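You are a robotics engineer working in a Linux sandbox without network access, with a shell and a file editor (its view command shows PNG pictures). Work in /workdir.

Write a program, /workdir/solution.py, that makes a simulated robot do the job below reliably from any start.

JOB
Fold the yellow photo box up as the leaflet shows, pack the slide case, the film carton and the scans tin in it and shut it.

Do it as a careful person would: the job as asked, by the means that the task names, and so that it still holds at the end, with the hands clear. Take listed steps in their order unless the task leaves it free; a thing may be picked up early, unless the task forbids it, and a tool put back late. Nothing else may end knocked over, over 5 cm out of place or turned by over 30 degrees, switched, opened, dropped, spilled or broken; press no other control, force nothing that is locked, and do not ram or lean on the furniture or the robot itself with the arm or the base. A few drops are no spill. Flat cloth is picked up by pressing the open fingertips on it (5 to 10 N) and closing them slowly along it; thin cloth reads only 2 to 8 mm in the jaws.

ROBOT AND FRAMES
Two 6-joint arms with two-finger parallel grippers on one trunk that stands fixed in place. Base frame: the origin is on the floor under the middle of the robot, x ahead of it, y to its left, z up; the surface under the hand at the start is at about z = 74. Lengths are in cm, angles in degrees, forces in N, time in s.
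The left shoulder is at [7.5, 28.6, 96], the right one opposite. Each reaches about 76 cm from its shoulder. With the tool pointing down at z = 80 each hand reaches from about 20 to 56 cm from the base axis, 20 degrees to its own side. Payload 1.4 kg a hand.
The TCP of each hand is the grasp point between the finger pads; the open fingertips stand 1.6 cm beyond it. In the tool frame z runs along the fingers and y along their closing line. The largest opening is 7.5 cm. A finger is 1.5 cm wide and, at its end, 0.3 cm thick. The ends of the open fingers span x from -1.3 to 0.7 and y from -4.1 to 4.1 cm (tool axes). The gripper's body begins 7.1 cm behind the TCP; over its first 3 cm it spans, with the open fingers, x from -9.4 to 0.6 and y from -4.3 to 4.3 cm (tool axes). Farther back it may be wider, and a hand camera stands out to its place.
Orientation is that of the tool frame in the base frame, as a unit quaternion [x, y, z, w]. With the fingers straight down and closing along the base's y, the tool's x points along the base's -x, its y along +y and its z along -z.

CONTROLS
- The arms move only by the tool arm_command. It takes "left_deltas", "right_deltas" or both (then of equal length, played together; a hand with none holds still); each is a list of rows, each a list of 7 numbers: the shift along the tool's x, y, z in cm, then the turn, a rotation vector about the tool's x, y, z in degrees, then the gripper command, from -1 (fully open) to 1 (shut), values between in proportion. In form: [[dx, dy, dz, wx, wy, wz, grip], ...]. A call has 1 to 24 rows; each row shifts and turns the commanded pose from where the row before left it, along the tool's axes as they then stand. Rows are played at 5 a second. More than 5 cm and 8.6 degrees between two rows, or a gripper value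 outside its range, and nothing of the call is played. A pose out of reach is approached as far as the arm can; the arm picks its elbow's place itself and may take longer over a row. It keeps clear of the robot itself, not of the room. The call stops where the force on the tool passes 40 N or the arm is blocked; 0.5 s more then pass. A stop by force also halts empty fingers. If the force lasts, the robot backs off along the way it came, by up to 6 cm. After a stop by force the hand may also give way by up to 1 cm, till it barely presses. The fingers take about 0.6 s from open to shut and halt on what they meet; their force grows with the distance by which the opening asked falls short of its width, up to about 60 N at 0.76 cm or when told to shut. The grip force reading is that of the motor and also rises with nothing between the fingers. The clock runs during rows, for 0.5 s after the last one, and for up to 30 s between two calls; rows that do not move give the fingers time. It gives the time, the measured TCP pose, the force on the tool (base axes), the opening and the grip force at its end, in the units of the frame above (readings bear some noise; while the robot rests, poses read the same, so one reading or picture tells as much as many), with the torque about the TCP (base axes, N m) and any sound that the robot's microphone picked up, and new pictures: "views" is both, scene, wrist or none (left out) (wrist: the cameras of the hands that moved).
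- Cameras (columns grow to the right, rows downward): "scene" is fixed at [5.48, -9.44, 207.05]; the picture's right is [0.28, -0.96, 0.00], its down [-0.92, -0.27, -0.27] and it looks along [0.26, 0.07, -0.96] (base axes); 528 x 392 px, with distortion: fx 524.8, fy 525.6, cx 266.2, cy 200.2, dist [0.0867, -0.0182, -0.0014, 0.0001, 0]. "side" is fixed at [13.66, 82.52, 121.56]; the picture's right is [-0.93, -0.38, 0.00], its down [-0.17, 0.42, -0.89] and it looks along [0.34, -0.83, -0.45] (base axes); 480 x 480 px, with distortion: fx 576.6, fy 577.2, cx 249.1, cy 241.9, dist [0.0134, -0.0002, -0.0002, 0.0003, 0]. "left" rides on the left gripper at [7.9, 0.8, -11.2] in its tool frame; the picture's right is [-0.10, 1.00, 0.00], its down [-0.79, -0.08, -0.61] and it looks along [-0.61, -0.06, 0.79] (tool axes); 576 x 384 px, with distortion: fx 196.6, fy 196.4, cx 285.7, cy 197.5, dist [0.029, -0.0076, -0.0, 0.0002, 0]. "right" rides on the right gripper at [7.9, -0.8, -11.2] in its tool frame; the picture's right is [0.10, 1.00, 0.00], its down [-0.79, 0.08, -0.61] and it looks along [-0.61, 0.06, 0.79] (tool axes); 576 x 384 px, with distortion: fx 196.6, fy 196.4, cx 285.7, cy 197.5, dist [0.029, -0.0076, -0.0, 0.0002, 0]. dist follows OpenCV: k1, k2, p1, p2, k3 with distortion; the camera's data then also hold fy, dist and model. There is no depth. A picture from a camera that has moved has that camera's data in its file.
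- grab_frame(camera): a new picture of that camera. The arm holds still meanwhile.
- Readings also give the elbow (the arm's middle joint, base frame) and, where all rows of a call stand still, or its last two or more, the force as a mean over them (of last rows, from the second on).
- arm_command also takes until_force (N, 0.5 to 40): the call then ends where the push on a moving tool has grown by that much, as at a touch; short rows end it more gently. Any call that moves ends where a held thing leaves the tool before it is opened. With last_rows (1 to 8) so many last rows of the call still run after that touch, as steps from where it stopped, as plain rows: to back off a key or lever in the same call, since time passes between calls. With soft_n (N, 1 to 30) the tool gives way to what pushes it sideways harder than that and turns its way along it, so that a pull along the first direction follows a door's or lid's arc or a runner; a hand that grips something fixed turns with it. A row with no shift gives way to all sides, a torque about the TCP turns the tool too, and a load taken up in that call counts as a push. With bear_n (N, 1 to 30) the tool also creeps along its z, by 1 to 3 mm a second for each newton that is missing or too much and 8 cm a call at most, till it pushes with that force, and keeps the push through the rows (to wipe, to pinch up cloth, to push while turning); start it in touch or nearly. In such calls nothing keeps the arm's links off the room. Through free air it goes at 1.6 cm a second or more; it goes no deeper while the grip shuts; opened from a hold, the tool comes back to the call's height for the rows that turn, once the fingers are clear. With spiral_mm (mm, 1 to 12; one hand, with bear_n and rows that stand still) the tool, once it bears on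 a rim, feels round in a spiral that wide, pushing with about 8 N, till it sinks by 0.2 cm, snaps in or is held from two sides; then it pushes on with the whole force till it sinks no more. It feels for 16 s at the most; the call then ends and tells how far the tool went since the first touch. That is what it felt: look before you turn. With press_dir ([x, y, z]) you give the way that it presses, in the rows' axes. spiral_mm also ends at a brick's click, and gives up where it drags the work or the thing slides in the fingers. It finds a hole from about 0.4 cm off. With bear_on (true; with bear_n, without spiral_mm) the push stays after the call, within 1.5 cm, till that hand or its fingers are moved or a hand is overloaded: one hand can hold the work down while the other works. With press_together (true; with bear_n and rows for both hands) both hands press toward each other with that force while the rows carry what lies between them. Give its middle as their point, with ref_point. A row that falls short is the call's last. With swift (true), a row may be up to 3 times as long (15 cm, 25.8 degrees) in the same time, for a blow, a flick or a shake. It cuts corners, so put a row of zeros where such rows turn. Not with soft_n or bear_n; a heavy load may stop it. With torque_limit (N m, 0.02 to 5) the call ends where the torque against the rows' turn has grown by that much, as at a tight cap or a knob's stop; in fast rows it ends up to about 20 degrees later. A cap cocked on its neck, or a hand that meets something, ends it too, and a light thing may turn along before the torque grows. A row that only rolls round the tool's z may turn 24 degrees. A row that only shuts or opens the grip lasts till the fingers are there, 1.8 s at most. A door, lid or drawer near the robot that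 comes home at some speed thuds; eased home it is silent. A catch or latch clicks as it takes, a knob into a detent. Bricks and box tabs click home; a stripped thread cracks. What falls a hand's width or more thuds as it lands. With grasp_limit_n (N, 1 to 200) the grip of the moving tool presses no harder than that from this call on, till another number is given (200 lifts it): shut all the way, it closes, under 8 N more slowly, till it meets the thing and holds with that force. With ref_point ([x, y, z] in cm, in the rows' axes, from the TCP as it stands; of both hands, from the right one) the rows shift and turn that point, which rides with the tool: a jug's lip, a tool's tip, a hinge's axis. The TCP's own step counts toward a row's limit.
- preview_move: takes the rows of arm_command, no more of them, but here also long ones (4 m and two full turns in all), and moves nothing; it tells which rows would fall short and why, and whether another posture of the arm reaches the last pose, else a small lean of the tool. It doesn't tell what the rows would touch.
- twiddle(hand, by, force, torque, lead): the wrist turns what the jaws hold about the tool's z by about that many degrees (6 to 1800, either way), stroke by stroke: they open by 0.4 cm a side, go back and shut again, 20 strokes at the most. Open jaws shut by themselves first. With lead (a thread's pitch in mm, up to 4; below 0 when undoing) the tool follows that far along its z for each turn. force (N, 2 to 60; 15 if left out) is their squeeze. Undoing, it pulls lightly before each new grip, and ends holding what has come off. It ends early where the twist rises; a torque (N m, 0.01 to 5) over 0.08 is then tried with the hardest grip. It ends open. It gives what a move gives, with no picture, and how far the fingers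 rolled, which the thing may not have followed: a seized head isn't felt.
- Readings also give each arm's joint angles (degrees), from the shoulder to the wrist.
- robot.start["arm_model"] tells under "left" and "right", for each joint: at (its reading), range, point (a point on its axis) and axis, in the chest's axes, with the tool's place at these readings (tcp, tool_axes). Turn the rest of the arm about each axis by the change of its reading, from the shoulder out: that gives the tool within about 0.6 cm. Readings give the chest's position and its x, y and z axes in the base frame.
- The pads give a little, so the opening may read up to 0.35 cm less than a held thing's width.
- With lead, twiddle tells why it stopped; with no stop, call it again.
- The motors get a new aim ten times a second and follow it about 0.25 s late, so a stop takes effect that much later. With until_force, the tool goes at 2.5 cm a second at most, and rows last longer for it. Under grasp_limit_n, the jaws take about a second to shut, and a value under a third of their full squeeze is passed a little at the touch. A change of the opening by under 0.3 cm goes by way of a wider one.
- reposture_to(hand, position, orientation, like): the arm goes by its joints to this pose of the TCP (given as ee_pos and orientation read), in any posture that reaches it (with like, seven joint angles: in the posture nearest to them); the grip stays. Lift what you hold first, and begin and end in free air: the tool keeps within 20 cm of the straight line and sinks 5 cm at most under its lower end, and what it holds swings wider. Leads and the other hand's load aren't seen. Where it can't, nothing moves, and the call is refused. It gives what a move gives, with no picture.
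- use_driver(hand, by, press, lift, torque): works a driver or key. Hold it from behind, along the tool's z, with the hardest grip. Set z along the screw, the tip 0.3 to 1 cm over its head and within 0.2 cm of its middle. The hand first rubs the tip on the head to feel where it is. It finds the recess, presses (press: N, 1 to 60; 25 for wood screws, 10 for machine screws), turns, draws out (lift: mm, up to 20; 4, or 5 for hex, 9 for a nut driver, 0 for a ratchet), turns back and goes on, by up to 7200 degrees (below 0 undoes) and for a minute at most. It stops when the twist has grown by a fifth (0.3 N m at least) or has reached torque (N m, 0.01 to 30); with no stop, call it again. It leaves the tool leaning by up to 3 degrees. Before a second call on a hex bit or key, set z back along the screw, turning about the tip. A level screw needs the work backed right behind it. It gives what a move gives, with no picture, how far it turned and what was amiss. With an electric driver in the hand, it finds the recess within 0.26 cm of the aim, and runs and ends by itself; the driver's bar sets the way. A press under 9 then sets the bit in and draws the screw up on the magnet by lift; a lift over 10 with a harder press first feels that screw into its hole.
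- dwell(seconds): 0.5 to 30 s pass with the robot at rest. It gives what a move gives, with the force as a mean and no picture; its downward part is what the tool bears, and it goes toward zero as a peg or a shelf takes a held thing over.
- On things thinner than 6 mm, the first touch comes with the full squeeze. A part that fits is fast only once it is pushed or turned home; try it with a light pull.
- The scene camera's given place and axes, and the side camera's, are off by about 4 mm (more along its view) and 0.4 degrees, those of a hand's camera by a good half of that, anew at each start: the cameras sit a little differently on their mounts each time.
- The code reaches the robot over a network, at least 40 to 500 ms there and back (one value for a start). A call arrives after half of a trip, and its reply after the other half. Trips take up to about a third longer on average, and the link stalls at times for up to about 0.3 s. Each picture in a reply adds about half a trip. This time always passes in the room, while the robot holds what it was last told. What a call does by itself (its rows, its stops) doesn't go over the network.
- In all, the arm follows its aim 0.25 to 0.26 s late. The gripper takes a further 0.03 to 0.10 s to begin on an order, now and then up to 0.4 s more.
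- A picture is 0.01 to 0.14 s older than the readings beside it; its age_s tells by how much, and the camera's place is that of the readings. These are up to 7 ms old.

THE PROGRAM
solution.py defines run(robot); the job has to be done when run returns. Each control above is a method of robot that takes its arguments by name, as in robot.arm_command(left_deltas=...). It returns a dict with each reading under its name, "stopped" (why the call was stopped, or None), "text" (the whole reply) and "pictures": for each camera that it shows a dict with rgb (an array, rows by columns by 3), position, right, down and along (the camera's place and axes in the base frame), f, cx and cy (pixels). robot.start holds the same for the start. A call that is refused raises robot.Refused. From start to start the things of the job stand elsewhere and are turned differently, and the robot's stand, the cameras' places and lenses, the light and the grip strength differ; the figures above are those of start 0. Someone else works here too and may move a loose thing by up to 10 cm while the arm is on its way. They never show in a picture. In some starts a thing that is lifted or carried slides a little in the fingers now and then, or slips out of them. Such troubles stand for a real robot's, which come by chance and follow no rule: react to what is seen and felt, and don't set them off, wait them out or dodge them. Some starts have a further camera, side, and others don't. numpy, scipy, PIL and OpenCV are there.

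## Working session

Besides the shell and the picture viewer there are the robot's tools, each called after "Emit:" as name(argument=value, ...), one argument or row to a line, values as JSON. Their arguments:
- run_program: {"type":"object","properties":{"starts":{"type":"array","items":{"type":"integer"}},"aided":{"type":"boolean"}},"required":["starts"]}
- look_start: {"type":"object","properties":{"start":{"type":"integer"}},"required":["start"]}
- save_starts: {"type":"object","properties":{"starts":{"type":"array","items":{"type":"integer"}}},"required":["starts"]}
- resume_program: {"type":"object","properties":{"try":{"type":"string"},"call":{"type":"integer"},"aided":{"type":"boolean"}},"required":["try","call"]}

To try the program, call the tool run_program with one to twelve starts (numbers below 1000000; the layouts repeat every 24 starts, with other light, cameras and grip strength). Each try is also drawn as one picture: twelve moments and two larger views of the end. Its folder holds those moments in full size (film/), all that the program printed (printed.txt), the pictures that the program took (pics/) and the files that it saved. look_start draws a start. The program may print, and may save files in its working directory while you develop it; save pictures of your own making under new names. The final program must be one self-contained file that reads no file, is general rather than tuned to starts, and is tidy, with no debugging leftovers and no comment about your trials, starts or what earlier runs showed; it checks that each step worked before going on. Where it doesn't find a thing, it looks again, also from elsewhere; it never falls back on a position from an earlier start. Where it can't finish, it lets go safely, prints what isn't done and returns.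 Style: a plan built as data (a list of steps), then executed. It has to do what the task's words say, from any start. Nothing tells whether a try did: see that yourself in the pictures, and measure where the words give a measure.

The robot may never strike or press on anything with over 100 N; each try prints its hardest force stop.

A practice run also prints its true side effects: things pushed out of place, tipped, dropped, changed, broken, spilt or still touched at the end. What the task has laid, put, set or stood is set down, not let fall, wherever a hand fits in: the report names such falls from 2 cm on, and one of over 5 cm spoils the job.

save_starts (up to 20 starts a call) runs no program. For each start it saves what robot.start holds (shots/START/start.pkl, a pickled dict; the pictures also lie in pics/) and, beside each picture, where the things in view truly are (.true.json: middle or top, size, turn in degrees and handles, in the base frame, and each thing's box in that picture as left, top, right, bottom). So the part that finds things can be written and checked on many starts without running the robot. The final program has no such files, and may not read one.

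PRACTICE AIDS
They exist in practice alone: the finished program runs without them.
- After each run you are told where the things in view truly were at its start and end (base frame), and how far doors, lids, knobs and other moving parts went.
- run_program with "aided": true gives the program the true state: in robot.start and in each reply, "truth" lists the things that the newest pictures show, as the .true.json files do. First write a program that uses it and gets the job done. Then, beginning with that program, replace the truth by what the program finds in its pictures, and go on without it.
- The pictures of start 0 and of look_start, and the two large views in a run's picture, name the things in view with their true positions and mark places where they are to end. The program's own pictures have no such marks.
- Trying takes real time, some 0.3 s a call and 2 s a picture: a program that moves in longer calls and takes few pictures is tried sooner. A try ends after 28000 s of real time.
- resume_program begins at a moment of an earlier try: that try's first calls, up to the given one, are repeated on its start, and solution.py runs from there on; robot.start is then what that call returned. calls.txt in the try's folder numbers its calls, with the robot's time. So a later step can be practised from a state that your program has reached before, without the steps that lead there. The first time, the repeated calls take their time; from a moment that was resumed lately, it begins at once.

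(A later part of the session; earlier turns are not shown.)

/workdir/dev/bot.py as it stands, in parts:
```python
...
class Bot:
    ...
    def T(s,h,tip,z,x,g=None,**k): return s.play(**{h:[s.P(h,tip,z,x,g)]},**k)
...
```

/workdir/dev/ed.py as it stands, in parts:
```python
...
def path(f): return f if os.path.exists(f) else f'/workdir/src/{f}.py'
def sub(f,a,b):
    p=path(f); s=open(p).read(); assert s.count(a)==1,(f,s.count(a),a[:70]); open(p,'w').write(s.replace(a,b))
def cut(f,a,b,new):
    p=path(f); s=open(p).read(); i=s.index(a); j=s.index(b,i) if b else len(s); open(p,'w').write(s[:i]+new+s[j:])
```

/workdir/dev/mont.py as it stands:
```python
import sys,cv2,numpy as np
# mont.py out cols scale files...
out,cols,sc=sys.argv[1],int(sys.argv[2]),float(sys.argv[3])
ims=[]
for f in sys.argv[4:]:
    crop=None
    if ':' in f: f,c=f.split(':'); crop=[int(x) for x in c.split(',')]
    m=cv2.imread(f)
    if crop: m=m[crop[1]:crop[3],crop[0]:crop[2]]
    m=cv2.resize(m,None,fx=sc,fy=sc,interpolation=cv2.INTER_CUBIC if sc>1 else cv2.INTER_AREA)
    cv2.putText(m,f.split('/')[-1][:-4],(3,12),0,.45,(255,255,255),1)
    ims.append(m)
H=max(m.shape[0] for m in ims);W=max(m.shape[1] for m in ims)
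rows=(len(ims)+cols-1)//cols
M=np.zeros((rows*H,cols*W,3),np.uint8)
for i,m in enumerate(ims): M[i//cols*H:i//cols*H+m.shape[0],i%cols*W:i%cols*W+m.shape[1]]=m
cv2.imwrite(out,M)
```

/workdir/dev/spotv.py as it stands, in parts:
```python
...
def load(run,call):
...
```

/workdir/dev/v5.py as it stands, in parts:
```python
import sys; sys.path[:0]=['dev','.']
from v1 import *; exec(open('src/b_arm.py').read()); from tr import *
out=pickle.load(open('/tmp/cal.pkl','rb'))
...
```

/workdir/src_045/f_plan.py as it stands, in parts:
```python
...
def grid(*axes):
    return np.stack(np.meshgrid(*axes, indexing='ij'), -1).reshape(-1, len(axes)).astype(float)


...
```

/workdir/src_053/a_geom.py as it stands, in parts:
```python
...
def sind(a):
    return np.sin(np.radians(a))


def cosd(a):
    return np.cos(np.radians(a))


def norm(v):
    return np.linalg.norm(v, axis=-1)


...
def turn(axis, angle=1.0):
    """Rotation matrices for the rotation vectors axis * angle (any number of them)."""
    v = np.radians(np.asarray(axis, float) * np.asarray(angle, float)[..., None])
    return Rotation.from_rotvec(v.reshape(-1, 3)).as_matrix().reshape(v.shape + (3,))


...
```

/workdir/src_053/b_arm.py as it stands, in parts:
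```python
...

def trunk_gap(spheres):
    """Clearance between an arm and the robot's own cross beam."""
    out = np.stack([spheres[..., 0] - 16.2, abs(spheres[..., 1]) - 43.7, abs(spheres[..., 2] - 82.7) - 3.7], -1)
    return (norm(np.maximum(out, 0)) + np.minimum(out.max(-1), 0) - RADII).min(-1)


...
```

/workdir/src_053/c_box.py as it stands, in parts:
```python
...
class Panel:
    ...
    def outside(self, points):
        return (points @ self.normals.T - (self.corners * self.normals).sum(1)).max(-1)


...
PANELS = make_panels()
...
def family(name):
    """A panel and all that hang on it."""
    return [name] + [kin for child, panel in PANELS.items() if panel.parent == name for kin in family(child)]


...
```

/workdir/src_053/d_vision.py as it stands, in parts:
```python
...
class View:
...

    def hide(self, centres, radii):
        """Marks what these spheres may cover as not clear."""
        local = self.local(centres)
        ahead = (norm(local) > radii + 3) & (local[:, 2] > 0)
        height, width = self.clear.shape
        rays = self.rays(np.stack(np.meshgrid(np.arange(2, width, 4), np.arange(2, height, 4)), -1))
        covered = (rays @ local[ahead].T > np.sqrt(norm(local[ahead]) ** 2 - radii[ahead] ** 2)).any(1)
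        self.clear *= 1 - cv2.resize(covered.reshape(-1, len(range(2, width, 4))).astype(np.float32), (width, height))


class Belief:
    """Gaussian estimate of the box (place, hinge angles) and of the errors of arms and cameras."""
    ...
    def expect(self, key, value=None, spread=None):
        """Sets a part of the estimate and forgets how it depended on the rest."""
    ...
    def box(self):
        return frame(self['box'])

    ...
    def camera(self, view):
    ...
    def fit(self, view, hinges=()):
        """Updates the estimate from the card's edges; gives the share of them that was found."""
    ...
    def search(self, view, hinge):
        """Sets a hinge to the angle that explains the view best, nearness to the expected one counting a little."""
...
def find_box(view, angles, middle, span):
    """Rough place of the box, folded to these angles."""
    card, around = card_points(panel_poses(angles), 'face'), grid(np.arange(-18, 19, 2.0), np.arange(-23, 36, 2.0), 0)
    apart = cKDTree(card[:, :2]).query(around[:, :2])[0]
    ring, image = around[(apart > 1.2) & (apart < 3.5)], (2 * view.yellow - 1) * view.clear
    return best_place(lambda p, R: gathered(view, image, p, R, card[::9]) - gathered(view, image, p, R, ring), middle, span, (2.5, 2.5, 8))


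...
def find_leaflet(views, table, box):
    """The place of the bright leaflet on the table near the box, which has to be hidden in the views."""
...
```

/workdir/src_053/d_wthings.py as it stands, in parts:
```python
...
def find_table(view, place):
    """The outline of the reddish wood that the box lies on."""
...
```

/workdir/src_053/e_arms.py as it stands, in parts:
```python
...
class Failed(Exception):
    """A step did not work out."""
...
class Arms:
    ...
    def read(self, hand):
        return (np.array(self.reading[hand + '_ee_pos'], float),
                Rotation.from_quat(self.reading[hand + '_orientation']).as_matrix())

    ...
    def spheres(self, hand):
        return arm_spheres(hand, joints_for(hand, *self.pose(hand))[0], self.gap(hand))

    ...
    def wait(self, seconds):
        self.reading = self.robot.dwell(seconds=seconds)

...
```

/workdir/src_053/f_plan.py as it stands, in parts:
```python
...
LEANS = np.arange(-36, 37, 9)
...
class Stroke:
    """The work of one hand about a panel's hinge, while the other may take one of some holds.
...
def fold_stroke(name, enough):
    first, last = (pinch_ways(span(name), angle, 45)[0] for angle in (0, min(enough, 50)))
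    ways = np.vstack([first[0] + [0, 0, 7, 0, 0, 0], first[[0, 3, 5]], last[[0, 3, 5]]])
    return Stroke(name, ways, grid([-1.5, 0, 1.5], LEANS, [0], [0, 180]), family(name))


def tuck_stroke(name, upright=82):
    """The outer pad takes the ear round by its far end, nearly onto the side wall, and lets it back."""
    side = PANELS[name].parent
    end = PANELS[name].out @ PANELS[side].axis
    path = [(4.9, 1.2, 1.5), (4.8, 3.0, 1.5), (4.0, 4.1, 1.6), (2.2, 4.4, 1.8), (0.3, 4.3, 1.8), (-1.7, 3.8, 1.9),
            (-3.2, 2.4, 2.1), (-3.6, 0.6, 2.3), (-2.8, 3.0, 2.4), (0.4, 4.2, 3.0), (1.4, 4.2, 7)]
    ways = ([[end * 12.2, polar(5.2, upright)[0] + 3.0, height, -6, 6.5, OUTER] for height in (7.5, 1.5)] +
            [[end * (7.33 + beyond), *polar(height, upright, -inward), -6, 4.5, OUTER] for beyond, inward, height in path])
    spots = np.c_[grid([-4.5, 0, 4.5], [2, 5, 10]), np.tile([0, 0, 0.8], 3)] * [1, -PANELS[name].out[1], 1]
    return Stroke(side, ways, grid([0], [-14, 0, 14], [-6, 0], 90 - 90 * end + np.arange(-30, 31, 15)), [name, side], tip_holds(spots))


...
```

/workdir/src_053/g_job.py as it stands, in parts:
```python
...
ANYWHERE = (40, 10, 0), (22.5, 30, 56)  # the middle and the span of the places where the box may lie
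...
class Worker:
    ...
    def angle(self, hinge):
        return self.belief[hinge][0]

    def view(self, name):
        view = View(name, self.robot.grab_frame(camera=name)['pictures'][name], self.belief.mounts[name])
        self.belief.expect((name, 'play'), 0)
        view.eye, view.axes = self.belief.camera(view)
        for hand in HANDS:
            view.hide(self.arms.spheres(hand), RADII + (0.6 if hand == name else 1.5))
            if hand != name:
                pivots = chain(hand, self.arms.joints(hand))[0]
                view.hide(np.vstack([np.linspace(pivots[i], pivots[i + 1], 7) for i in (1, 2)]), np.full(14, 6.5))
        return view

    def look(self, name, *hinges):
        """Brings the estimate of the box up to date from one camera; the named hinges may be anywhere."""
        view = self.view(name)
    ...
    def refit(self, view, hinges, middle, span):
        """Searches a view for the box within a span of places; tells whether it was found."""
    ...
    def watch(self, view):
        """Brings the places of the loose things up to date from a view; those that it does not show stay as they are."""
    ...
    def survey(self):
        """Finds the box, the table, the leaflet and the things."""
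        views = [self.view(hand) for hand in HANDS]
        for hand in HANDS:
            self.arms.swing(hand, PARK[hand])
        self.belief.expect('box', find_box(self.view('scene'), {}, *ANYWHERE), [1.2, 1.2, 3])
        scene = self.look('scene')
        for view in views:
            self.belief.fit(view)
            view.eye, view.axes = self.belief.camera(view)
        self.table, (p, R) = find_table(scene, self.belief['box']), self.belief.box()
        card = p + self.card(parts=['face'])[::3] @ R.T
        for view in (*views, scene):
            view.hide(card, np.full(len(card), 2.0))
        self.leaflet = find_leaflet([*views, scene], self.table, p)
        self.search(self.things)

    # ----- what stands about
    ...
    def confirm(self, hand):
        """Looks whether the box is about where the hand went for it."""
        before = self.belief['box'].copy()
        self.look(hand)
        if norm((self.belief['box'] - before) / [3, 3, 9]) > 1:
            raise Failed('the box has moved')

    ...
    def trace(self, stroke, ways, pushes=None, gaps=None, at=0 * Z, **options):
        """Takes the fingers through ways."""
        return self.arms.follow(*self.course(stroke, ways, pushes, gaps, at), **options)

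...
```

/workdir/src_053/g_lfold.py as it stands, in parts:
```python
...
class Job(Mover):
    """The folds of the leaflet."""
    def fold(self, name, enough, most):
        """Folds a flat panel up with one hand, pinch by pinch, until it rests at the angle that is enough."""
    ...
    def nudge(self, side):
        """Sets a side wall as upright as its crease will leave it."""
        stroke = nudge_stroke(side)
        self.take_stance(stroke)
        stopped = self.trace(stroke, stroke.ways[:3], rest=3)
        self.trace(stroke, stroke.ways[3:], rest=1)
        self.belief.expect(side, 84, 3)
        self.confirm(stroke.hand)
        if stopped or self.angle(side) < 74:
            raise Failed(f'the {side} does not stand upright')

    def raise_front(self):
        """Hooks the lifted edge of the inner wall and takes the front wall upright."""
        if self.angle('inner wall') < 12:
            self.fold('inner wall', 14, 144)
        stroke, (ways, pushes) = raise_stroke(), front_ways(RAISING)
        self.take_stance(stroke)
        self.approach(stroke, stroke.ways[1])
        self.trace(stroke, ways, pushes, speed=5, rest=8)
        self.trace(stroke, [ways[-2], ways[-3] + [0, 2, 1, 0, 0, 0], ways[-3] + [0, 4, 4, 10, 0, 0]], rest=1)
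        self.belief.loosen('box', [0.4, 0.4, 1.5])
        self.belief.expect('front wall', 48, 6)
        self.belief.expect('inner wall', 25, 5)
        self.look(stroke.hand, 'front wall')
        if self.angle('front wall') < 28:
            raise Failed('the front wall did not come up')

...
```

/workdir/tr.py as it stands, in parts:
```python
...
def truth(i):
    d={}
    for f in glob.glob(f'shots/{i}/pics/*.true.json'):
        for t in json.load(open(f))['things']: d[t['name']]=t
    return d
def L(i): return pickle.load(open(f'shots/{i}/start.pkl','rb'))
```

```bash
cd /workdir && cat > /tmp/e.py <<'EOP'
import sys; sys.path.insert(0,'dev')
from ed import sub,cut
f='src/f_plan.py'
sub(f,'''    return Stroke(name, ways, grid([-1.5, 0, 1.5], LEANS, [0], [0, 180]), family(name))
''','''    stances = grid([-1.5, 0, 1.5], LEANS, [0], [0, 180])
    if 'side' in name:   # the gripper's rail has to stay above the ears
        stances = stances[stances[:, 1] * cosd(stances[:, 3]) < 20]
    return Stroke(name, ways, stances, family(name))
''')
f='src/g_lfold.py'
sub(f,'''        side = PANELS[name].parent
        stroke = tuck_stroke(name, self.angle(side))
''','''        side = PANELS[name].parent
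        if self.angle(side) < 74 and max(map(self.angle, family(side)[1:])) < 15:
            self.fold(side, 79, 144)
        stroke = tuck_stroke(name, self.angle(side))
''')
cut(f,'''        stopped = self.trace(stroke, stroke.ways[:3], rest=3)''','''    def raise_front''','''        for seconds, enough in ((0.5, 74), (25, 62)):
            stopped = self.trace(stroke, stroke.ways[:3], rest=1)
            self.arms.wait(seconds)
            self.trace(stroke, stroke.ways[3:], rest=1)
            self.belief.expect(side, 84, 3)
            self.confirm(stroke.hand)
            if self.angle(side) > enough and not stopped:
                return
        raise Failed(f'the {side} does not stand upright')

''')
f='src/b_arm.py'
sub(f,'''def trunk_gap(spheres):
    """Clearance between an arm and the robot's own cross beam."""
    out = np.stack([spheres[..., 0] - 16.2, abs(spheres[..., 1]) - 43.7, abs(spheres[..., 2] - 82.7) - 3.7], -1)
''','''BEAM = np.array([0, 0, 82.7]), np.array([16.2, 43.7, 3.7])   # the robot's cross beam: middle and half size


def trunk_gap(spheres):
    """Clearance between an arm and the cross beam."""
    out = abs(spheres - BEAM[0]) - BEAM[1]
''')
f='src/d_vision.py'
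sub(f,'''    def hide(self, centres, radii):
        """Marks what these spheres may cover as not clear."""
        local = self.local(centres)
        ahead = (norm(local) > radii + 3) & (local[:, 2] > 0)
        height, width = self.clear.shape
        rays = self.rays(np.stack(np.meshgrid(np.arange(2, width, 4), np.arange(2, height, 4)), -1))
        covered = (rays @ local[ahead].T > np.sqrt(norm(local[ahead]) ** 2 - radii[ahead] ** 2)).any(1)
        self.clear *= 1 - cv2.resize(covered.reshape(-1, len(range(2, width, 4))).astype(np.float32), (width, height))
''','''    def mask(self, covered):
        """An image of where a test of the rays (camera's axes) comes out true."""
        height, width = self.clear.shape
        rays = self.rays(grid(np.arange(2, height, 4), np.arange(2, width, 4))[:, ::-1])
        return cv2.resize(covered(rays).reshape(len(range(2, height, 4)), -1).astype(np.float32), (width, height))

    def hide(self, centres, radii):
        """Marks what these spheres may cover as not clear."""
        local = self.local(centres)
        ahead = (norm(local) > radii + 3) & (local[:, 2] > 0)
        tangents = np.sqrt(norm(local[ahead]) ** 2 - radii[ahead] ** 2)
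        self.clear *= 1 - self.mask(lambda rays: (rays @ local[ahead].T > tangents).any(1))

    def hide_block(self, middle, half):
        """Marks what a block along the base's axes covers as not clear."""
        def covered(rays):
            near, far = np.sort((middle + np.array([[-half], [half]]) - self.eye) / (rays @ self.axes.T + 1e-9), 0)
            return np.maximum(near.max(1), 0) < far.min(1)

        self.clear *= 1 - self.mask(covered)
''')
f='src/g_job.py'
sub(f,'''                view.hide(np.vstack([np.linspace(pivots[i], pivots[i + 1], 7) for i in (1, 2)]), np.full(14, 6.5))
        return view
''','''                view.hide(np.vstack([np.linspace(pivots[i], pivots[i + 1], 7) for i in (1, 2)]), np.full(14, 6.5))
        if name == 'scene':
            view.hide_block(BEAM[0], BEAM[1] + 0.5)
        return view
''')
cut(f,'''        self.belief.expect('box', find_box(self.view('scene'), {}, *ANYWHERE), [1.2, 1.2, 3])''','''        self.search(self.things)
''','''        views.insert(0, self.view('scene'))
        first = next((view for view in views if self.refit(view, (), *ANYWHERE)), None)
        if not first:
            raise Failed('the box was not found')
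        for view in views:
            if view is not first:
                self.belief.fit(view)
            view.eye, view.axes = self.belief.camera(view)
        self.table, (p, R) = find_table(views[0], self.belief['box']), self.belief.box()
        card = p + self.card(parts=['face'])[::3] @ R.T
        for view in views:
            view.hide(card, np.full(len(card), 2.0))
        self.leaflet = find_leaflet(views, self.table, p)
''')
EOP
python3 /tmp/e.py; sed -n '/def survey/,/def leaflet_gap/p' src/g_job.py; cat dev/mock.py | head -80; ls shots | wc -l
```

```text
    def survey(self):
        """Finds the box, the table, the leaflet and the things."""
        views = [self.view(hand) for hand in HANDS]
        for hand in HANDS:
            self.arms.swing(hand, PARK[hand])
        views.insert(0, self.view('scene'))
        first = next((view for view in views if self.refit(view, (), *ANYWHERE)), None)
        if not first:
            raise Failed('the box was not found')
        for view in views:
            if view is not first:
                self.belief.fit(view)
            view.eye, view.axes = self.belief.camera(view)
        self.table, (p, R) = find_table(views[0], self.belief['box']), self.belief.box()
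        card = p + self.card(parts=['face'])[::3] @ R.T
        for view in views:
            view.hide(card, np.full(len(card), 2.0))
        self.leaflet = find_leaflet(views, self.table, p)
        self.search(self.things)

    # ----- what stands about
    def leaflet_gap(self, points):
# kinematic mock of the whole job: mock.py START [v]
import sys,os,time,traceback
sys.path.insert(0,'.')
from tr import *
import glob as G
exec(''.join(open(f).read() for f in sorted(G.glob('src/[a-h]_*.py'))))
np.set_printoptions(suppress=True,precision=1,linewidth=200)
i=int(sys.argv[1]); V=len(sys.argv)>2; st=L(i); TR=truth(i)
class Mock:
    Refused=RuntimeError
    def __init__(s): s.start=st; s.s={k:v for k,v in st.items()}; s.s['text']=''; s.s['stopped']=None; s.n=0; s.width=0
    def out(s): s.n+=1; return dict(s.s)
    def arm_command(s,left_deltas=None,right_deltas=None,**k):
        for h,rows in (('left',left_deltas),('right',right_deltas)):
            if not rows: continue
            assert len(rows)<=24
            p=np.array(s.s[h+'_ee_pos']);R=Rotation.from_quat(s.s[h+'_orientation']).as_matrix()
            for r in rows:
                assert norm(np.array(r[:3]))<=5 and norm(np.array(r[3:6]))<=8.6 and abs(r[6])<=1 and all(type(v)==float for v in r),r
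                p=p+R@r[:3];R=R@turn(r[3:6])
            s.s[h+'_ee_pos']=list(p); s.s[h+'_orientation']=list(Rotation.from_matrix(R).as_quat())
            s.s[h+'_finger_gap']=max((1-r[6])*3.75,s.width)
        s.s['time_s']+=.7+.2*len(left_deltas or right_deltas); s.s['heard']='click' if 1 else None
        return s.out()
    def reposture_to(s,hand,position,orientation):
        s.s[hand+'_ee_pos']=list(position); s.s[hand+'_orientation']=list(orientation); s.s['time_s']+=2.5; return s.out()
    def grab_frame(s,camera): return s.out()
    def dwell(s,seconds): s.s['time_s']+=seconds; return s.out()
M=Mock(); W={}
def f1(v): return '['+' '.join(f'{x:.0f}' for x in v)+']'
def say(*a): print(*a,end='\n' if V else ' ',flush=True)
def survey(s):
    views=[s.view(n) for n in ('left','right','scene')]
    b=TR['yellow photo box']; s.belief.expect('box',[*b['centre'][:2],b['yaw']],[.1]*3)
    s.table=find_table(views[2],s.belief['box']); p,R=s.belief.box(); card=p+s.card(parts=['face'])[::3]@R.T
    for v in views: v.hide(card,np.full(len(card),3.0))
    s.leaflet=find_leaflet(views,s.table,p) if i!=13 else np.array([53.3,10,6.2]); s.views=views
    for h in HANDS: s.arms.swing(h,PARK[h])
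    for t in s.things:
        T=TR.get(t.name)
        W[t]=np.array([*T['centre'][:2],T['yaw']]) if T else np.array([30.,-30+9*s.things.index(t),0]); t.place=W[t]
    say(f'#{i}',f1(s.belief['box']),*[f1(t.place) for t in s.things if V])
    Worker.view=lambda s,n:None
Worker.survey=survey
def look(s,n,*h):
    for k in h: s.belief.expect(k,s.belief[k][0]+(15 if s.belief[k][0]>60 and 'wall' not in k and 'ear' not in k else -12 if k=='inner wall' and s.belief[k][0]>25 else 0))
    for k in HINGES:
        if 'side' in k and s.belief[k][0]>79: s.belief.expect(k,84)
        if 'wing' in k and s.belief[k][0]>88: s.belief.expect(k,92)
Worker.look=look
def watch(s,v):
    for t in s.things:
        if t.packed is None: t.place=W[t]
Worker.watch=watch
def spot(s,h,t): W[t]=t.place; M.width=t.size[1]-.1 if M.width==0 and not getattr(t,'up',0) else 0; t.up=bool(M.width)
Mover.spot=spot
def decide(s,v,g):
    for k,a in g[0].items(): s.expect(k,a)
    return 0
Belief.decide=decide
def wrap(K,n,pre=None,post=None):
    f=getattr(K,n)
    def g(s,*a,**k):
        t=time.time()
        if pre: pre(s,*a)
        r=f(s,*a,**k)
        if post: post(s,r,time.time()-t,*a)
        return r
    setattr(K,n,g)
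wrap(Mover,'find_place',post=lambda s,r,t,steps:say(f'<{steps[0].words}> place',f1(r),f'{t:.0f}s'))
wrap(Mover,'carry',post=lambda s,r,t,p:say('c' if norm(p-s.belief['box'])<.1 else 'c'+f1(s.belief['box'])))
def dr(s,spots,way,what):
    say('DRAG',what if what=='box' else what.name[:5],f1(way))
    if what!='box': W[what]=W[what]+way
wrap(Mover,'drag',pre=dr)
wrap(Mover,'plan_transfer',post=lambda s,r,t,th,tg,c,fl:say(('P' if fl else 'A')+th.name[:2]+str(r[0])[0]+(f1(r[2][:2]) if r[0] and not fl else '')+('h' if r[3]==12 else '')))
LAST=[]
def _fi(s,*a): Exception.__init__(s,*a); LAST.append(a[0])
Failed.__init__=_fi
wrap(Worker,'recover',pre=lambda s:say('RECOVER',LAST[-1:]))
24
```

Emit:
save_starts(
  starts=[1000,1001,1002,1003,1004,1005,1006,1007,1008,1009,1010,1011,1012,1013,1014,1015,1016,1017,1018,1019],
)

```text
shots/1000: start.pkl, pics/000_scene.true.json, pics/000_right.true.json, pics/000_left.true.json, pics/000_side.true.json
shots/1001: start.pkl, pics/000_scene.true.json, pics/000_right.true.json, pics/000_left.true.json, pics/000_side.true.json
shots/1002: start.pkl, pics/000_scene.true.json, pics/000_right.true.json, pics/000_left.true.json, pics/000_side.true.json
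shots/1003: start.pkl, pics/000_scene.true.json, pics/000_right.true.json, pics/000_left.true.json, pics/000_side.true.json
shots/1004: start.pkl, pics/000_scene.true.json, pics/000_right.true.json, pics/000_left.true.json, pics/000_side.true.json
shots/1005: start.pkl, pics/000_scene.true.json, pics/000_right.true.json, pics/000_left.true.json, pics/000_side.true.json
shots/1006: start.pkl, pics/000_scene.true.json, pics/000_right.true.json, pics/000_left.true.json, pics/000_side.true.json
shots/1007: start.pkl, pics/000_scene.true.json, pics/000_right.true.json, pics/000_left.true.json, pics/000_side.true.json
shots/1008: start.pkl, pics/000_scene.true.json, pics/000_right.true.json, pics/000_left.true.json, pics/000_side.true.json
shots/1009: start.pkl, pics/000_scene.true.json, pics/000_right.true.json, pics/000_left.true.json, pics/000_side.true.json
shots/1010: start.pkl, pics/000_scene.true.json, pics/000_right.true.json, pics/000_left.true.json, pics/000_side.true.json
shots/1011: start.pkl, pics/000_scene.true.json, pics/000_right.true.json, pics/000_left.true.json, pics/000_side.true.json
shots/1012: start.pkl, pics/000_scene.true.json, pics/000_right.true.json, pics/000_left.true.json, pics/000_side.true.json
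shots/1013: start.pkl, pics/000_scene.true.json, pics/000_right.true.json, pics/000_left.true.json, pics/000_side.true.json
shots/1014: start.pkl, pics/000_scene.true.json, pics/000_right.true.json, pics/000_left.true.json, pics/000_side.true.json
shots/1015: start.pkl, pics/000_scene.true.json, pics/000_right.true.json, pics/000_left.true.json, pics/000_side.true.json
shots/1016: start.pkl, pics/000_scene.true.json, pics/000_right.true.json, pics/000_left.true.json, pics/000_side.true.json
shots/1017: start.pkl, pics/000_scene.true.json, pics/000_right.true.json, pics/000_left.true.json, pics/000_side.true.json
shots/1018: start.pkl, pics/000_scene.true.json, pics/000_right.true.json, pics/000_left.true.json, pics/000_side.true.json
shots/1019: start.pkl, pics/000_scene.true.json, pics/000_right.true.json, pics/000_left.true.json, pics/000_side.true.json
```

Emit:
save_starts(
  starts=[1020,1021,1022,1023,1024,1025,1026,1027,1028,1029,1030,1031,1032,1033,1034,1035,1036,1037,1038,1039],
)

```text
shots/1020: start.pkl, pics/000_scene.true.json, pics/000_right.true.json, pics/000_left.true.json, pics/000_side.true.json
shots/1021: start.pkl, pics/000_scene.true.json, pics/000_right.true.json, pics/000_left.true.json, pics/000_side.true.json
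shots/1022: start.pkl, pics/000_scene.true.json, pics/000_right.true.json, pics/000_left.true.json, pics/000_side.true.json
shots/1023: start.pkl, pics/000_scene.true.json, pics/000_right.true.json, pics/000_left.true.json, pics/000_side.true.json
shots/1024: start.pkl, pics/000_scene.true.json, pics/000_right.true.json, pics/000_left.true.json, pics/000_side.true.json
shots/1025: start.pkl, pics/000_scene.true.json, pics/000_right.true.json, pics/000_left.true.json, pics/000_side.true.json
shots/1026: start.pkl, pics/000_scene.true.json, pics/000_right.true.json, pics/000_left.true.json, pics/000_side.true.json
shots/1027: start.pkl, pics/000_scene.true.json, pics/000_right.true.json, pics/000_left.true.json, pics/000_side.true.json
shots/1028: start.pkl, pics/000_scene.true.json, pics/000_right.true.json, pics/000_left.true.json, pics/000_side.true.json
shots/1029: start.pkl, pics/000_scene.true.json, pics/000_right.true.json, pics/000_left.true.json, pics/000_side.true.json
shots/1030: start.pkl, pics/000_scene.true.json, pics/000_right.true.json, pics/000_left.true.json, pics/000_side.true.json
shots/1031: start.pkl, pics/000_scene.true.json, pics/000_right.true.json, pics/000_left.true.json, pics/000_side.true.json
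shots/1032: start.pkl, pics/000_scene.true.json, pics/000_right.true.json, pics/000_left.true.json, pics/000_side.true.json
shots/1033: start.pkl, pics/000_scene.true.json, pics/000_right.true.json, pics/000_left.true.json, pics/000_side.true.json
shots/1034: start.pkl, pics/000_scene.true.json, pics/000_right.true.json, pics/000_left.true.json, pics/000_side.true.json
shots/1035: start.pkl, pics/000_scene.true.json, pics/000_right.true.json, pics/000_left.true.json, pics/000_side.true.json
shots/1036: start.pkl, pics/000_scene.true.json, pics/000_right.true.json, pics/000_left.true.json, pics/000_side.true.json
shots/1037: start.pkl, pics/000_scene.true.json, pics/000_right.true.json, pics/000_left.true.json, pics/000_side.true.json
shots/1038: start.pkl, pics/000_scene.true.json, pics/000_right.true.json, pics/000_left.true.json, pics/000_side.true.json
shots/1039: start.pkl, pics/000_scene.true.json, pics/000_right.true.json, pics/000_left.true.json, pics/000_side.true.json
```

Emit:
save_starts(
  starts=[1040,1041,1042,1043,1044,1045,1046,1047,1054,1078,1102,1126,1150,1174,1045,1069,1093,1117,1141,1165],
)

```text
shots/1040: start.pkl, pics/000_scene.true.json, pics/000_right.true.json, pics/000_left.true.json, pics/000_side.true.json
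shots/1041: start.pkl, pics/000_scene.true.json, pics/000_right.true.json, pics/000_left.true.json, pics/000_side.true.json
shots/1042: start.pkl, pics/000_scene.true.json, pics/000_right.true.json, pics/000_left.true.json, pics/000_side.true.json
shots/1043: start.pkl, pics/000_scene.true.json, pics/000_right.true.json, pics/000_left.true.json, pics/000_side.true.json
shots/1044: start.pkl, pics/000_scene.true.json, pics/000_right.true.json, pics/000_left.true.json, pics/000_side.true.json
shots/1045: start.pkl, pics/000_scene.true.json, pics/000_right.true.json, pics/000_left.true.json, pics/000_side.true.json
shots/1046: start.pkl, pics/000_scene.true.json, pics/000_right.true.json, pics/000_left.true.json, pics/000_side.true.json
shots/1047: start.pkl, pics/000_scene.true.json, pics/000_right.true.json, pics/000_left.true.json, pics/000_side.true.json
shots/1054: start.pkl, pics/000_scene.true.json, pics/000_right.true.json, pics/000_left.true.json, pics/000_side.true.json
shots/1078: start.pkl, pics/000_scene.true.json, pics/000_right.true.json, pics/000_left.true.json, pics/000_side.true.json
shots/1102: start.pkl, pics/000_scene.true.json, pics/000_right.true.json, pics/000_left.true.json, pics/000_side.true.json
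shots/1126: start.pkl, pics/000_scene.true.json, pics/000_right.true.json, pics/000_left.true.json, pics/000_side.true.json
shots/1150: start.pkl, pics/000_scene.true.json, pics/000_right.true.json, pics/000_left.true.json, pics/000_side.true.json
shots/1174: start.pkl, pics/000_scene.true.json, pics/000_right.true.json, pics/000_left.true.json, pics/000_side.true.json
shots/1069: start.pkl, pics/000_scene.true.json, pics/000_right.true.json, pics/000_left.true.json, pics/000_side.true.json
shots/1093: start.pkl, pics/000_scene.true.json, pics/000_right.true.json, pics/000_left.true.json, pics/000_side.true.json
shots/1117: start.pkl, pics/000_scene.true.json, pics/000_right.true.json, pics/000_left.true.json, pics/000_side.true.json
shots/1141: start.pkl, pics/000_scene.true.json, pics/000_right.true.json, pics/000_left.true.json, pics/000_side.true.json
shots/1165: start.pkl, pics/000_scene.true.json, pics/000_right.true.json, pics/000_left.true.json, pics/000_side.true.json
```

```bash
cd /workdir && cat tr.py; cat dev/spotv.py | head -40; python3 -c "
import json
j=json.load(open('shots/1006/pics/000_scene.true.json'))
t=j['things'] if isinstance(j,dict) else j
for x in t:
    if 'leaflet' in x['name'] or 'table' in x['name']: print(x)
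"
```

```text
import json,glob,pickle
def truth(i):
    d={}
    for f in glob.glob(f'shots/{i}/pics/*.true.json'):
        for t in json.load(open(f))['things']: d[t['name']]=t
    return d
def L(i): return pickle.load(open(f'shots/{i}/start.pkl','rb'))
# spotv.py RUN CALL thing : re-does a spot and overlays fit (red) and truth in box frame (cyan)
import sys,glob,pickle,json,re
for f in sorted(glob.glob('src/[a-g]_*.py')): exec(open(f).read())
np.set_printoptions(suppress=True,precision=1,linewidth=200)
from PIL import Image
def tthings(r):
    t=r.get('truth') or []
    if isinstance(t,dict): t=t['things']
    return {x['name']:x for x in t}
def load(run,call):
    d='runs/'+run; rec=pickle.load(open(d+'/rec.pkl','rb'))
    bd,arms,name,th=pickle.load(open(f'{d}/view_{call}.pkl','rb'))
    pics=sorted(glob.glob(d+'/pics/*.png'),key=lambda f:int(f.split('/')[-1].split('_')[0]))
    pics=[p for p in pics if not p.split('/')[-1].startswith('000')]
    k=sum(len(r.get('pictures',{})) for c,r in rec[1:call])
    pic=dict(rec[call][1]['pictures'][name]); pic['rgb']=np.array(Image.open(pics[k]).convert('RGB'))
    T={}
    for c,r in rec[:call+1]: T.update(tthings(r))
    class R:
        def grab_frame(s,camera): return {'pictures':{camera:pic}}
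    job=Job.__new__(Job); job.robot=R(); job.belief=Belief.__new__(Belief); job.belief.__dict__.update(bd)
    class A:
        def joints(s,h): return arms[h][0]
        def gap(s,h): return arms[h][1]
        def spheres(s,h): return arm_spheres(h,joints_for(h,*job.belief.true_pose(h,arms[h][0]))[0],arms[h][1])
    job.arms=A(); job.things=make_things()
    for t,(a,b) in zip(job.things,th): t.place,t.packed=a,b
    return job,name,T,pic
def tplace(t): return np.array([*t['centre'][:2],t['yaw']])
if __name__=='__main__':
    job,name,T,pic=load(sys.argv[1],int(sys.argv[2])); thing=[t for t in job.things if sys.argv[3] in t.name][0]
    keep={}
    f=Thing.fit
    def fit(s,c,g,sp,fl=0,h=0): keep.update(c=c,h=h,fl=fl); return f(s,c,g,sp,fl,h)
    Thing.fit=fit
    job.spot(name,thing); c=keep['c']; v=c.view
    tb=job.in_box_frame(tplace(T[thing.name]),tplace(T['yellow photo box']))
    print('fit',job.in_box_frame(thing.place),'true',tb)
    ims=[pic['rgb'].copy(),np.dstack([c.own[thing],c.white,keep['h']]).__mul__(255).astype(np.uint8)]
    ims=[cv2.resize(np.ascontiguousarray(i),None,fx=3,fy=3) for i in ims]
```

```bash
cd /workdir && cat > dev/surv.py <<'EOP'
# surv.py START|RUN ... : offline survey
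import sys,glob,pickle,json,os,time
sys.path.insert(0,'.')
from tr import *
for f in sorted(glob.glob('src/[a-g]_*.py')): exec(open(f).read())
from PIL import Image
np.set_printoptions(suppress=True,precision=1,linewidth=200)
def f1(v): return '['+' '.join(f'{x:.1f}' for x in v)+']'
LEAF={}
for d in glob.glob('shots/*'):
    t=truth(d[6:]).get('leaflet')
    if t: LEAF[int(d[6:])%24]=t
def leaf(i):
    t=LEAF.get(i%24)
    if not t: return None
    a=t['yaw']+90; return np.array([t['centre'][0]-7.2*cosd(a),t['centre'][1]-7.2*sind(a),a])
def tthings(r):
    t=r.get('truth') or []
    if isinstance(t,dict): t=t['things']
    return {x['name']:x for x in t}
def one(a):
    if a.isdigit():
        st=L(int(a)); T=truth(int(a)); i=int(a)
        class R:
            start=st; Refused=RuntimeError
            def grab_frame(s,camera): return st
            def reposture_to(s,**k): return {**st,'stopped':None}
            def dwell(s,**k): return st
    else:
        d='runs/'+a; i=int(a.split('start')[1]); rec=pickle.load(open(d+'/rec.pkl','rb')); T={}
        for c,r in rec[:8]: T.update(tthings(r))
        def pic(n,name):
            p=dict(rec[n][1]['pictures'][name]); p['rgb']=np.array(Image.open(f'{d}/pics/{n:03d}_{name}.png').convert('RGB')); return {'pictures':{name:p}}
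        class R:
            start=rec[0][1]; Refused=RuntimeError
            def grab_frame(s,camera): return pic({'left':1,'right':2,'scene':5}[camera],camera)
            def reposture_to(s,hand,**k): return rec[3 if hand=='left' else 4][1]
            def dwell(s,**k): return rec[4][1]
    job=Job(R()); shares=[]; fit=Belief.fit
    def g(s,v,*h): r=fit(s,v,*h); shares.append(f'{v.name[0]}{r:.2f}'); return r
    job.belief.fit=lambda v,*h:g(job.belief,v,*h)
    job.search=lambda th:job.watch(job.view('scene'))
    try: job.survey()
    except Failed as e: print(a,i%24,'FAILED',e,shares); return job
    b=T['yellow photo box']; e=job.belief['box']-[*b['centre'][:2],b['yaw']]; l=leaf(i)
    out=[]
    for t in job.things:
        if t.place is None: out.append('?')
        elif t.name in T and norm(t.place[:2]-T[t.name]['centre'][:2])>1.6: out.append(t.name+f1(t.place[:2]-T[t.name]['centre'][:2]))
    le=None if l is None else np.r_[((job.leaflet-l)[:2]@turn(Z,l[2])[:2,:2]),(job.leaflet-l)[2]]
    print(a,i%24,'BAD' if norm(e/[1,1,2.5])>1 else '',f1(e),*shares,'leaf',f1(job.leaflet) if l is None else 'e'+f1(le)+(' LEAF' if norm(le/[3,5,8])>1 else ''),'edge',[int(next((x for x in range(10,60) if job.table.outside(np.array([x,y]))<0),0)) for y in (-25,0,25)],*out,flush=True)
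    return job
if __name__=='__main__':
    for a in sys.argv[1:]: one(a)
EOP
A=$(ls shots | awk '$1>=1000' | awk '{print $1%24, $1}' | sort -n | cut -d' ' -f2); export OMP_NUM_THREADS=1; (python3 dev/surv.py $(echo "$A" | head -30) > /tmp/s1.txt 2>&1 &  python3 dev/surv.py $(echo "$A" | tail -n +31) > /tmp/s2.txt 2>&1; wait); cat /tmp/s1.txt /tmp/s2.txt | cut -c1-140
```

```text
1008 0  [0.1 -0.3 -0.6] s0.97 l0.98 r0.98 leaf [62.0 12.0 -5.3] edge [23, 26, 31] ?
1032 0  [0.2 -0.2 -0.4] s0.98 l0.98 r0.95 leaf [61.3 9.7 -3.6] edge [22, 22, 22]
1009 1  [0.2 0.1 -0.1] s0.99 l0.98 r0.96 leaf [65.0 20.7 0.9] edge [28, 28, 28] ?
1033 1  [-0.0 -0.1 0.2] s0.98 l0.98 r0.96 leaf [64.3 20.3 0.9] edge [28, 28, 28] ?
1010 2  [0.3 -0.0 0.2] s0.97 l0.97 r0.98 leaf [62.3 16.3 -9.8] edge [20, 19, 19] ? ?
1034 2  [-0.0 0.3 -0.0] s0.98 l0.98 r0.97 leaf [60.7 15.7 -4.4] edge [22, 18, 18] ? ?
1011 3  [-0.0 -0.2 -0.6] s0.98 l0.97 r0.96 leaf [66.3 18.0 8.9] edge [28, 28, 28]
1035 3  [0.1 -0.3 -0.6] s0.98 l0.97 r0.94 leaf [66.3 18.0 8.0] edge [29, 29, 29]
1012 4  [-0.1 -0.1 -0.6] s0.98 l0.96 r0.97 leaf [80.0 7.3 -2.7] edge [33, 33, 33]
1036 4  [0.1 -0.2 -0.3] s0.98 l0.96 r0.98 leaf [79.3 8.0 -2.7] edge [33, 33, 33]
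1013 5  [-0.1 -0.1 -0.4] s0.99 l0.97 r0.98 leaf [69.0 -1.0 5.3] edge [22, 22, 22]
1037 5  [0.1 -0.5 -0.7] s0.97 l0.97 r0.97 leaf [70.0 -1.7 4.4] edge [23, 23, 23]
1014 6  [0.8 0.2 -0.5] s0.96 l0.94 r0.94 leaf [54.3 5.7 2.7] edge [19, 17, 16]
1038 6  [0.3 -0.2 -0.5] s0.98 l0.93 r0.78 leaf [54.7 5.3 2.7] edge [20, 18, 15] ? ?
1015 7  [0.4 -0.1 -0.4] s0.97 l0.97 r0.95 leaf [66.3 32.7 6.2] edge [24, 24, 24]
1039 7  [0.0 -0.3 -0.5] s0.98 l0.97 r0.98 leaf [66.0 31.7 8.0] edge [23, 23, 23]
1016 8  [0.0 -0.1 -0.0] s0.97 l0.96 r0.98 leaf [72.7 24.3 -0.9] edge [33, 33, 33]
1040 8  [-0.1 -0.3 0.2] s0.98 l0.97 r0.98 leaf [72.7 24.3 -0.0] edge [32, 32, 32]
1017 9  [-0.2 -0.1 -0.5] s0.98 l0.97 r0.98 leaf [61.0 22.0 -5.3] edge [19, 16, 14]
1041 9  [0.0 0.5 -0.1] s0.98 l0.97 r0.96 leaf [61.3 23.7 -4.4] edge [22, 22, 22]
1018 10  [0.2 -0.1 -0.0] s0.97 l0.96 r0.98 leaf [54.3 12.3 -7.1] edge [14, 14, 14]
1042 10  [0.1 -0.5 0.6] s0.96 l0.96 r0.99 leaf [63.3 24.3 38.2] edge [19, 17, 15]
1019 11  [0.0 -0.2 0.4] s0.97 l0.98 r0.98 leaf [67.7 11.3 0.9] edge [27, 27, 27] ?
1043 11  [-0.1 -0.1 0.6] s0.98 l0.98 r1.00 leaf [68.0 13.0 0.9] edge [28, 28, 28] ?
1020 12  [0.1 -0.0 -0.2] s0.98 l0.98 r0.96 leaf [62.0 11.0 3.6] edge [18, 17, 17]
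1044 12  [0.1 -0.4 -0.4] s0.98 l0.98 r0.96 leaf [62.3 11.7 1.8] edge [18, 18, 18] ?
1021 13  [0.1 0.1 0.4] s0.94 l0.98 r0.97 leaf e[-2.5 -0.6 1.1] edge [19, 18, 18] ? ?
1045 13  [0.3 -0.2 0.2] s0.99 l0.97 r0.93 leaf e[-1.1 0.3 -0.7] edge [17, 16, 15] ? ?
1069 13  [0.5 -0.0 0.1] s0.97 l0.97 r0.97 leaf e[-1.2 -0.7 0.2] edge [19, 19, 19] ? ?
1093 13  [0.0 -0.2 0.3] s0.97 l0.95 r0.97 leaf e[-1.5 -0.7 1.1] edge [18, 18, 18] ? ?
1117 13  [-0.1 -0.0 0.3] s0.97 l0.96 r0.97 leaf e[-2.8 -0.2 -1.6] edge [12, 12, 12]
1141 13  [0.1 -0.4 0.4] s0.96 l0.96 r0.96 leaf e[-1.5 -0.7 -1.6] edge [18, 16, 14] ? ?
1165 13  [0.1 -0.1 0.6] s0.96 l0.96 r0.97 leaf e[-2.2 -0.9 1.1] edge [18, 18, 18] ? ?
1022 14  [0.4 -0.3 -0.1] s0.96 l0.96 r0.98 leaf [60.3 14.3 -0.0] edge [19, 19, 20] ?
1046 14  [0.2 -0.1 -0.0] s0.98 l0.98 r0.97 leaf [59.3 15.0 -2.7] edge [18, 18, 18] ? ?
1023 15  [0.3 -0.1 -0.5] s0.98 l0.97 r0.98 leaf [76.0 7.0 -8.0] edge [32, 32, 33]
1047 15  [0.2 -0.2 -0.7] s0.98 l0.97 r0.98 leaf [76.3 7.7 -8.9] edge [33, 33, 33] ?
1000 16  [0.2 -0.2 -0.3] s0.97 l0.98 r0.97 leaf [62.7 8.7 8.9] edge [20, 18, 18] ? ? ?
1024 16  [0.2 -0.2 -0.1] s0.98 l0.97 r0.99 leaf [63.3 8.3 8.0] edge [21, 18, 18] ? ? ?
1001 17  [0.3 0.0 0.1] s0.96 l0.98 r0.97 leaf [59.7 12.3 -2.7] edge [20, 19, 18]
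1025 17  [0.0 -0.2 -0.3] s0.96 l0.97 r0.95 leaf [59.0 13.0 -3.6] edge [18, 18, 18] ? ?
1002 18  [0.3 0.1 -0.0] s0.97 l0.97 r0.96 leaf [66.0 16.7 -7.1] edge [23, 23, 23]
1026 18  [0.2 0.3 -0.1] s0.97 l0.96 r0.98 leaf [65.3 17.0 -7.1] edge [23, 23, 27]
1003 19  [0.3 0.5 -0.2] s0.97 l0.97 r0.97 leaf [56.7 31.0 14.2] edge [25, 18, 18] ? ?
1027 19  [-0.1 -0.1 -0.0] s0.96 l0.96 r0.00 leaf [56.0 30.0 16.9] edge [23, 16, 14]
1004 20 BAD [-0.4 -0.4 3.4] s0.00 l0.98 s0.00 r0.79 leaf [58.7 16.0 1.8] edge [26, 18, 18] ? ?
1028 20  [-0.1 -0.1 0.8] s0.97 l0.83 r0.96 leaf [57.3 14.7 6.2] edge [20, 19, 19] ? ?
1005 21  [0.3 0.1 -0.0] s0.97 l0.95 r0.99 leaf [57.0 16.7 -4.4] edge [19, 19, 25] ? ?
1029 21  [0.0 0.3 -0.3] s0.96 l0.95 r0.99 leaf [56.7 17.0 -3.6] edge [18, 18, 17] ? ?
1006 22  [-0.4 -0.2 -0.4] s0.96 l0.97 r0.92 leaf e[-2.9 -1.0 1.6] edge [41, 19, 15]
1030 22  [0.3 -0.1 -0.4] s0.96 l0.97 r0.98 leaf e[-2.4 -0.9 0.7] edge [42, 18, 13]
1054 22  [-0.5 -0.4 -0.1] s0.87 l0.96 r0.98 leaf e[15.8 -10.6 3.3] LEAF edge [40, 16, 25]
1078 22  [-0.1 -0.5 0.2] s0.96 l0.96 r0.93 leaf e[-2.6 -1.2 2.4] edge [42, 17, 12]
1102 22  [-0.1 -0.0 -0.4] s0.96 l0.96 r0.89 leaf e[-2.2 -0.7 -0.2] edge [42, 17, 11]
1126 22  [0.1 -0.4 -0.4] s0.94 l0.97 r0.91 leaf e[-2.8 -1.4 1.6] LEAF edge [42, 17, 12]
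1150 22  [-0.0 -0.3 0.2] s0.96 l0.95 r0.91 leaf e[-2.6 -0.7 2.4] edge [0, 17, 13] ?
1174 22  [-0.2 0.3 0.0] s0.00 l0.96 s0.95 r0.90 leaf e[-2.4 -0.5 3.3] edge [42, 17, 13] ?
1007 23  [0.2 -0.1 -0.3] s0.94 l0.98 r0.98 leaf [62.7 8.0 -0.9] edge [21, 21, 21] ?
1031 23  [0.1 -0.2 -0.1] s0.97 l0.98 r0.97 leaf [62.7 8.7 -0.9] edge [18, 18, 18] ?
```

```bash
cd /workdir && export OMP_NUM_THREADS=1; A=$(ls runs | grep -E '^0(49|52|53)_' | sed -E 's/(.*start)([0-9]+)/\2 \1\2/' | awk '{print $1%24,$2}' | sort -n | cut -d' ' -f2); (python3 dev/surv.py $(echo "$A" | head -18) > /tmp/s1.txt 2>&1 &  python3 dev/surv.py $(echo "$A" | tail -n +19) > /tmp/s2.txt 2>&1; wait); cat /tmp/s1.txt /tmp/s2.txt | cut -c1-140;  python3 dev/mont.py v/a.png 3 0.8 shots/1042/pics/000_{scene,left,right}.png shots/1054/pics/000_{scene,left,right}.png shots/1004/pics/000_{scene,left,right}.png
```

```text
052_start48 0  [0.1 -0.5 -0.3] s0.98 l0.97 r0.95 leaf [62.0 9.3 -1.8] edge [23, 23, 23]
052_start49 1  [-0.2 0.0 0.5] s0.97 l0.97 r0.95 leaf [64.7 20.0 4.4] edge [27, 27, 27]
052_start50 2  [0.1 -0.2 0.3] s0.97 l0.98 r0.98 leaf [61.0 15.7 -8.0] edge [18, 18, 18]
052_start51 3  [-0.2 -0.5 -0.5] s0.98 l0.96 r0.98 leaf [65.0 17.7 7.1] edge [28, 28, 28]
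052_start52 4  [0.2 0.2 -0.7] s0.98 l0.97 r0.97 leaf [80.0 8.3 -2.7] edge [33, 33, 33]
052_start53 5  [0.3 -0.2 -0.8] s0.98 l0.98 r0.96 leaf [70.0 -0.0 1.8] edge [23, 23, 23]
049_start30 6  [0.2 -0.3 -0.3] s0.98 l0.92 r0.80 leaf [53.7 6.3 -0.0] edge [13, 13, 13]
053_start78 6  [0.3 -0.0 -0.3] s0.97 l0.91 r0.84 leaf [53.7 6.0 1.8] edge [22, 20, 17]
049_start31 7  [0.3 0.1 -0.3] s0.97 l0.96 r0.97 leaf [65.7 32.3 8.0] edge [23, 23, 23]
053_start79 7  [0.0 0.1 0.0] s0.98 l0.98 r0.97 leaf [64.7 32.0 7.1] edge [22, 22, 22]
052_start56 8  [0.1 -0.3 0.3] s0.97 l0.97 r0.97 leaf [73.3 24.3 -0.0] edge [33, 33, 37]
049_start57 9  [0.1 -0.1 -0.1] s0.98 l0.96 r0.96 leaf [62.0 22.3 -6.2] edge [23, 23, 23]
053_start81 9  [-0.2 0.2 -0.3] s0.98 l0.96 r0.95 leaf [62.0 23.3 -3.6] edge [23, 23, 23]
049_start34 10  [-0.2 -0.5 0.4] s0.96 l0.98 r0.97 leaf [53.7 11.3 -7.1] edge [13, 13, 13]
053_start82 10  [-0.2 -0.1 0.0] s0.98 l0.98 r0.98 leaf [54.3 10.0 -8.0] edge [13, 13, 14] ? ?
049_start35 11  [0.3 -0.2 0.4] s0.97 l0.98 r0.99 leaf [68.3 12.7 0.9] edge [28, 28, 28]
053_start83 11  [0.1 0.0 0.5] s0.98 l0.99 r0.98 leaf [68.0 12.0 -0.0] edge [27, 27, 27]
052_start60 12  [0.4 -0.0 -0.4] s0.98 l0.99 r0.95 leaf [63.3 12.7 1.8] edge [18, 18, 18]
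052_start61 13  [0.3 -0.1 0.2] s0.96 l0.97 r0.97 leaf e[-1.2 -0.4 0.2] edge [23, 20, 16] ?
049_start38 14  [0.2 -0.1 0.0] s0.96 l0.96 r0.99 leaf [60.0 15.0 -2.7] edge [18, 18, 18]
052_start63 15  [0.1 0.1 0.6] s0.98 l0.97 r0.97 leaf [76.3 8.0 -8.0] edge [33, 33, 33]
049_start40 16  [0.4 0.4 -0.0] s0.97 l0.96 r0.98 leaf [63.3 8.7 8.0] edge [18, 18, 18]
053_start88 16  [-0.1 -0.2 -0.0] s0.97 l0.96 r0.97 leaf [63.0 8.0 7.1] edge [17, 17, 17]
049_start41 17  [0.1 0.1 0.2] s0.98 l0.97 r0.95 leaf [59.7 13.0 -3.6] edge [24, 21, 18]
053_start89 17  [0.5 0.1 -0.7] s0.96 l0.97 r0.97 leaf [59.7 12.3 -3.6] edge [19, 18, 18]
049_start42 18  [0.2 0.4 -0.1] s0.97 l0.96 r0.98 leaf [66.0 17.3 -7.1] edge [23, 23, 23]
053_start90 18  [-0.1 0.0 -0.2] s0.97 l0.97 r0.98 leaf [64.7 17.7 -8.9] edge [23, 23, 23]
049_start43 19  [-0.3 -0.0 0.5] s0.98 l0.95 r0.98 leaf [55.0 32.0 14.2] edge [15, 15, 15]
053_start91 19 BAD [-1.0 0.4 0.3] s0.97 l0.97 r0.00 leaf [54.7 31.3 16.0] edge [16, 14, 12]
Traceback (most recent call last):
  File "/workdir/dev/surv.py", line 54, in <module>
    for a in sys.argv[1:]: one(a)
                           ~~~^^^
  File "/workdir/dev/surv.py", line 43, in one
    try: job.survey()
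         ~~~~~~~~~~^^
  File "<string>", line 108, in survey
  File "<string>", line 26, in view
  File "/workdir/dev/surv.py", line 36, in grab_frame
    def grab_frame(s,camera): return pic({'left':1,'right':2,'scene':5}[camera],camera)
                                     ~~~^^^^^^^^^^^^^^^^^^^^^^^^^^^^^^^^^^^^^^^^^^^^^^^
  File "/workdir/dev/surv.py", line 33, in pic
    p=dict(rec[n][1]['pictures'][name]); p['rgb']=np.array(Image.open(f'{d}/pics/{n:03d}_{name}.png').convert('RGB')); return {'pictures':{n
                                                           ~~~~~~~~~~^^^^^^^^^^^^^^^^^^^^^^^^^^^^^^^^
FileNotFoundError: [Errno 2] No such file or directory: 'runs/049_start44/pics/005_scene.png'
```

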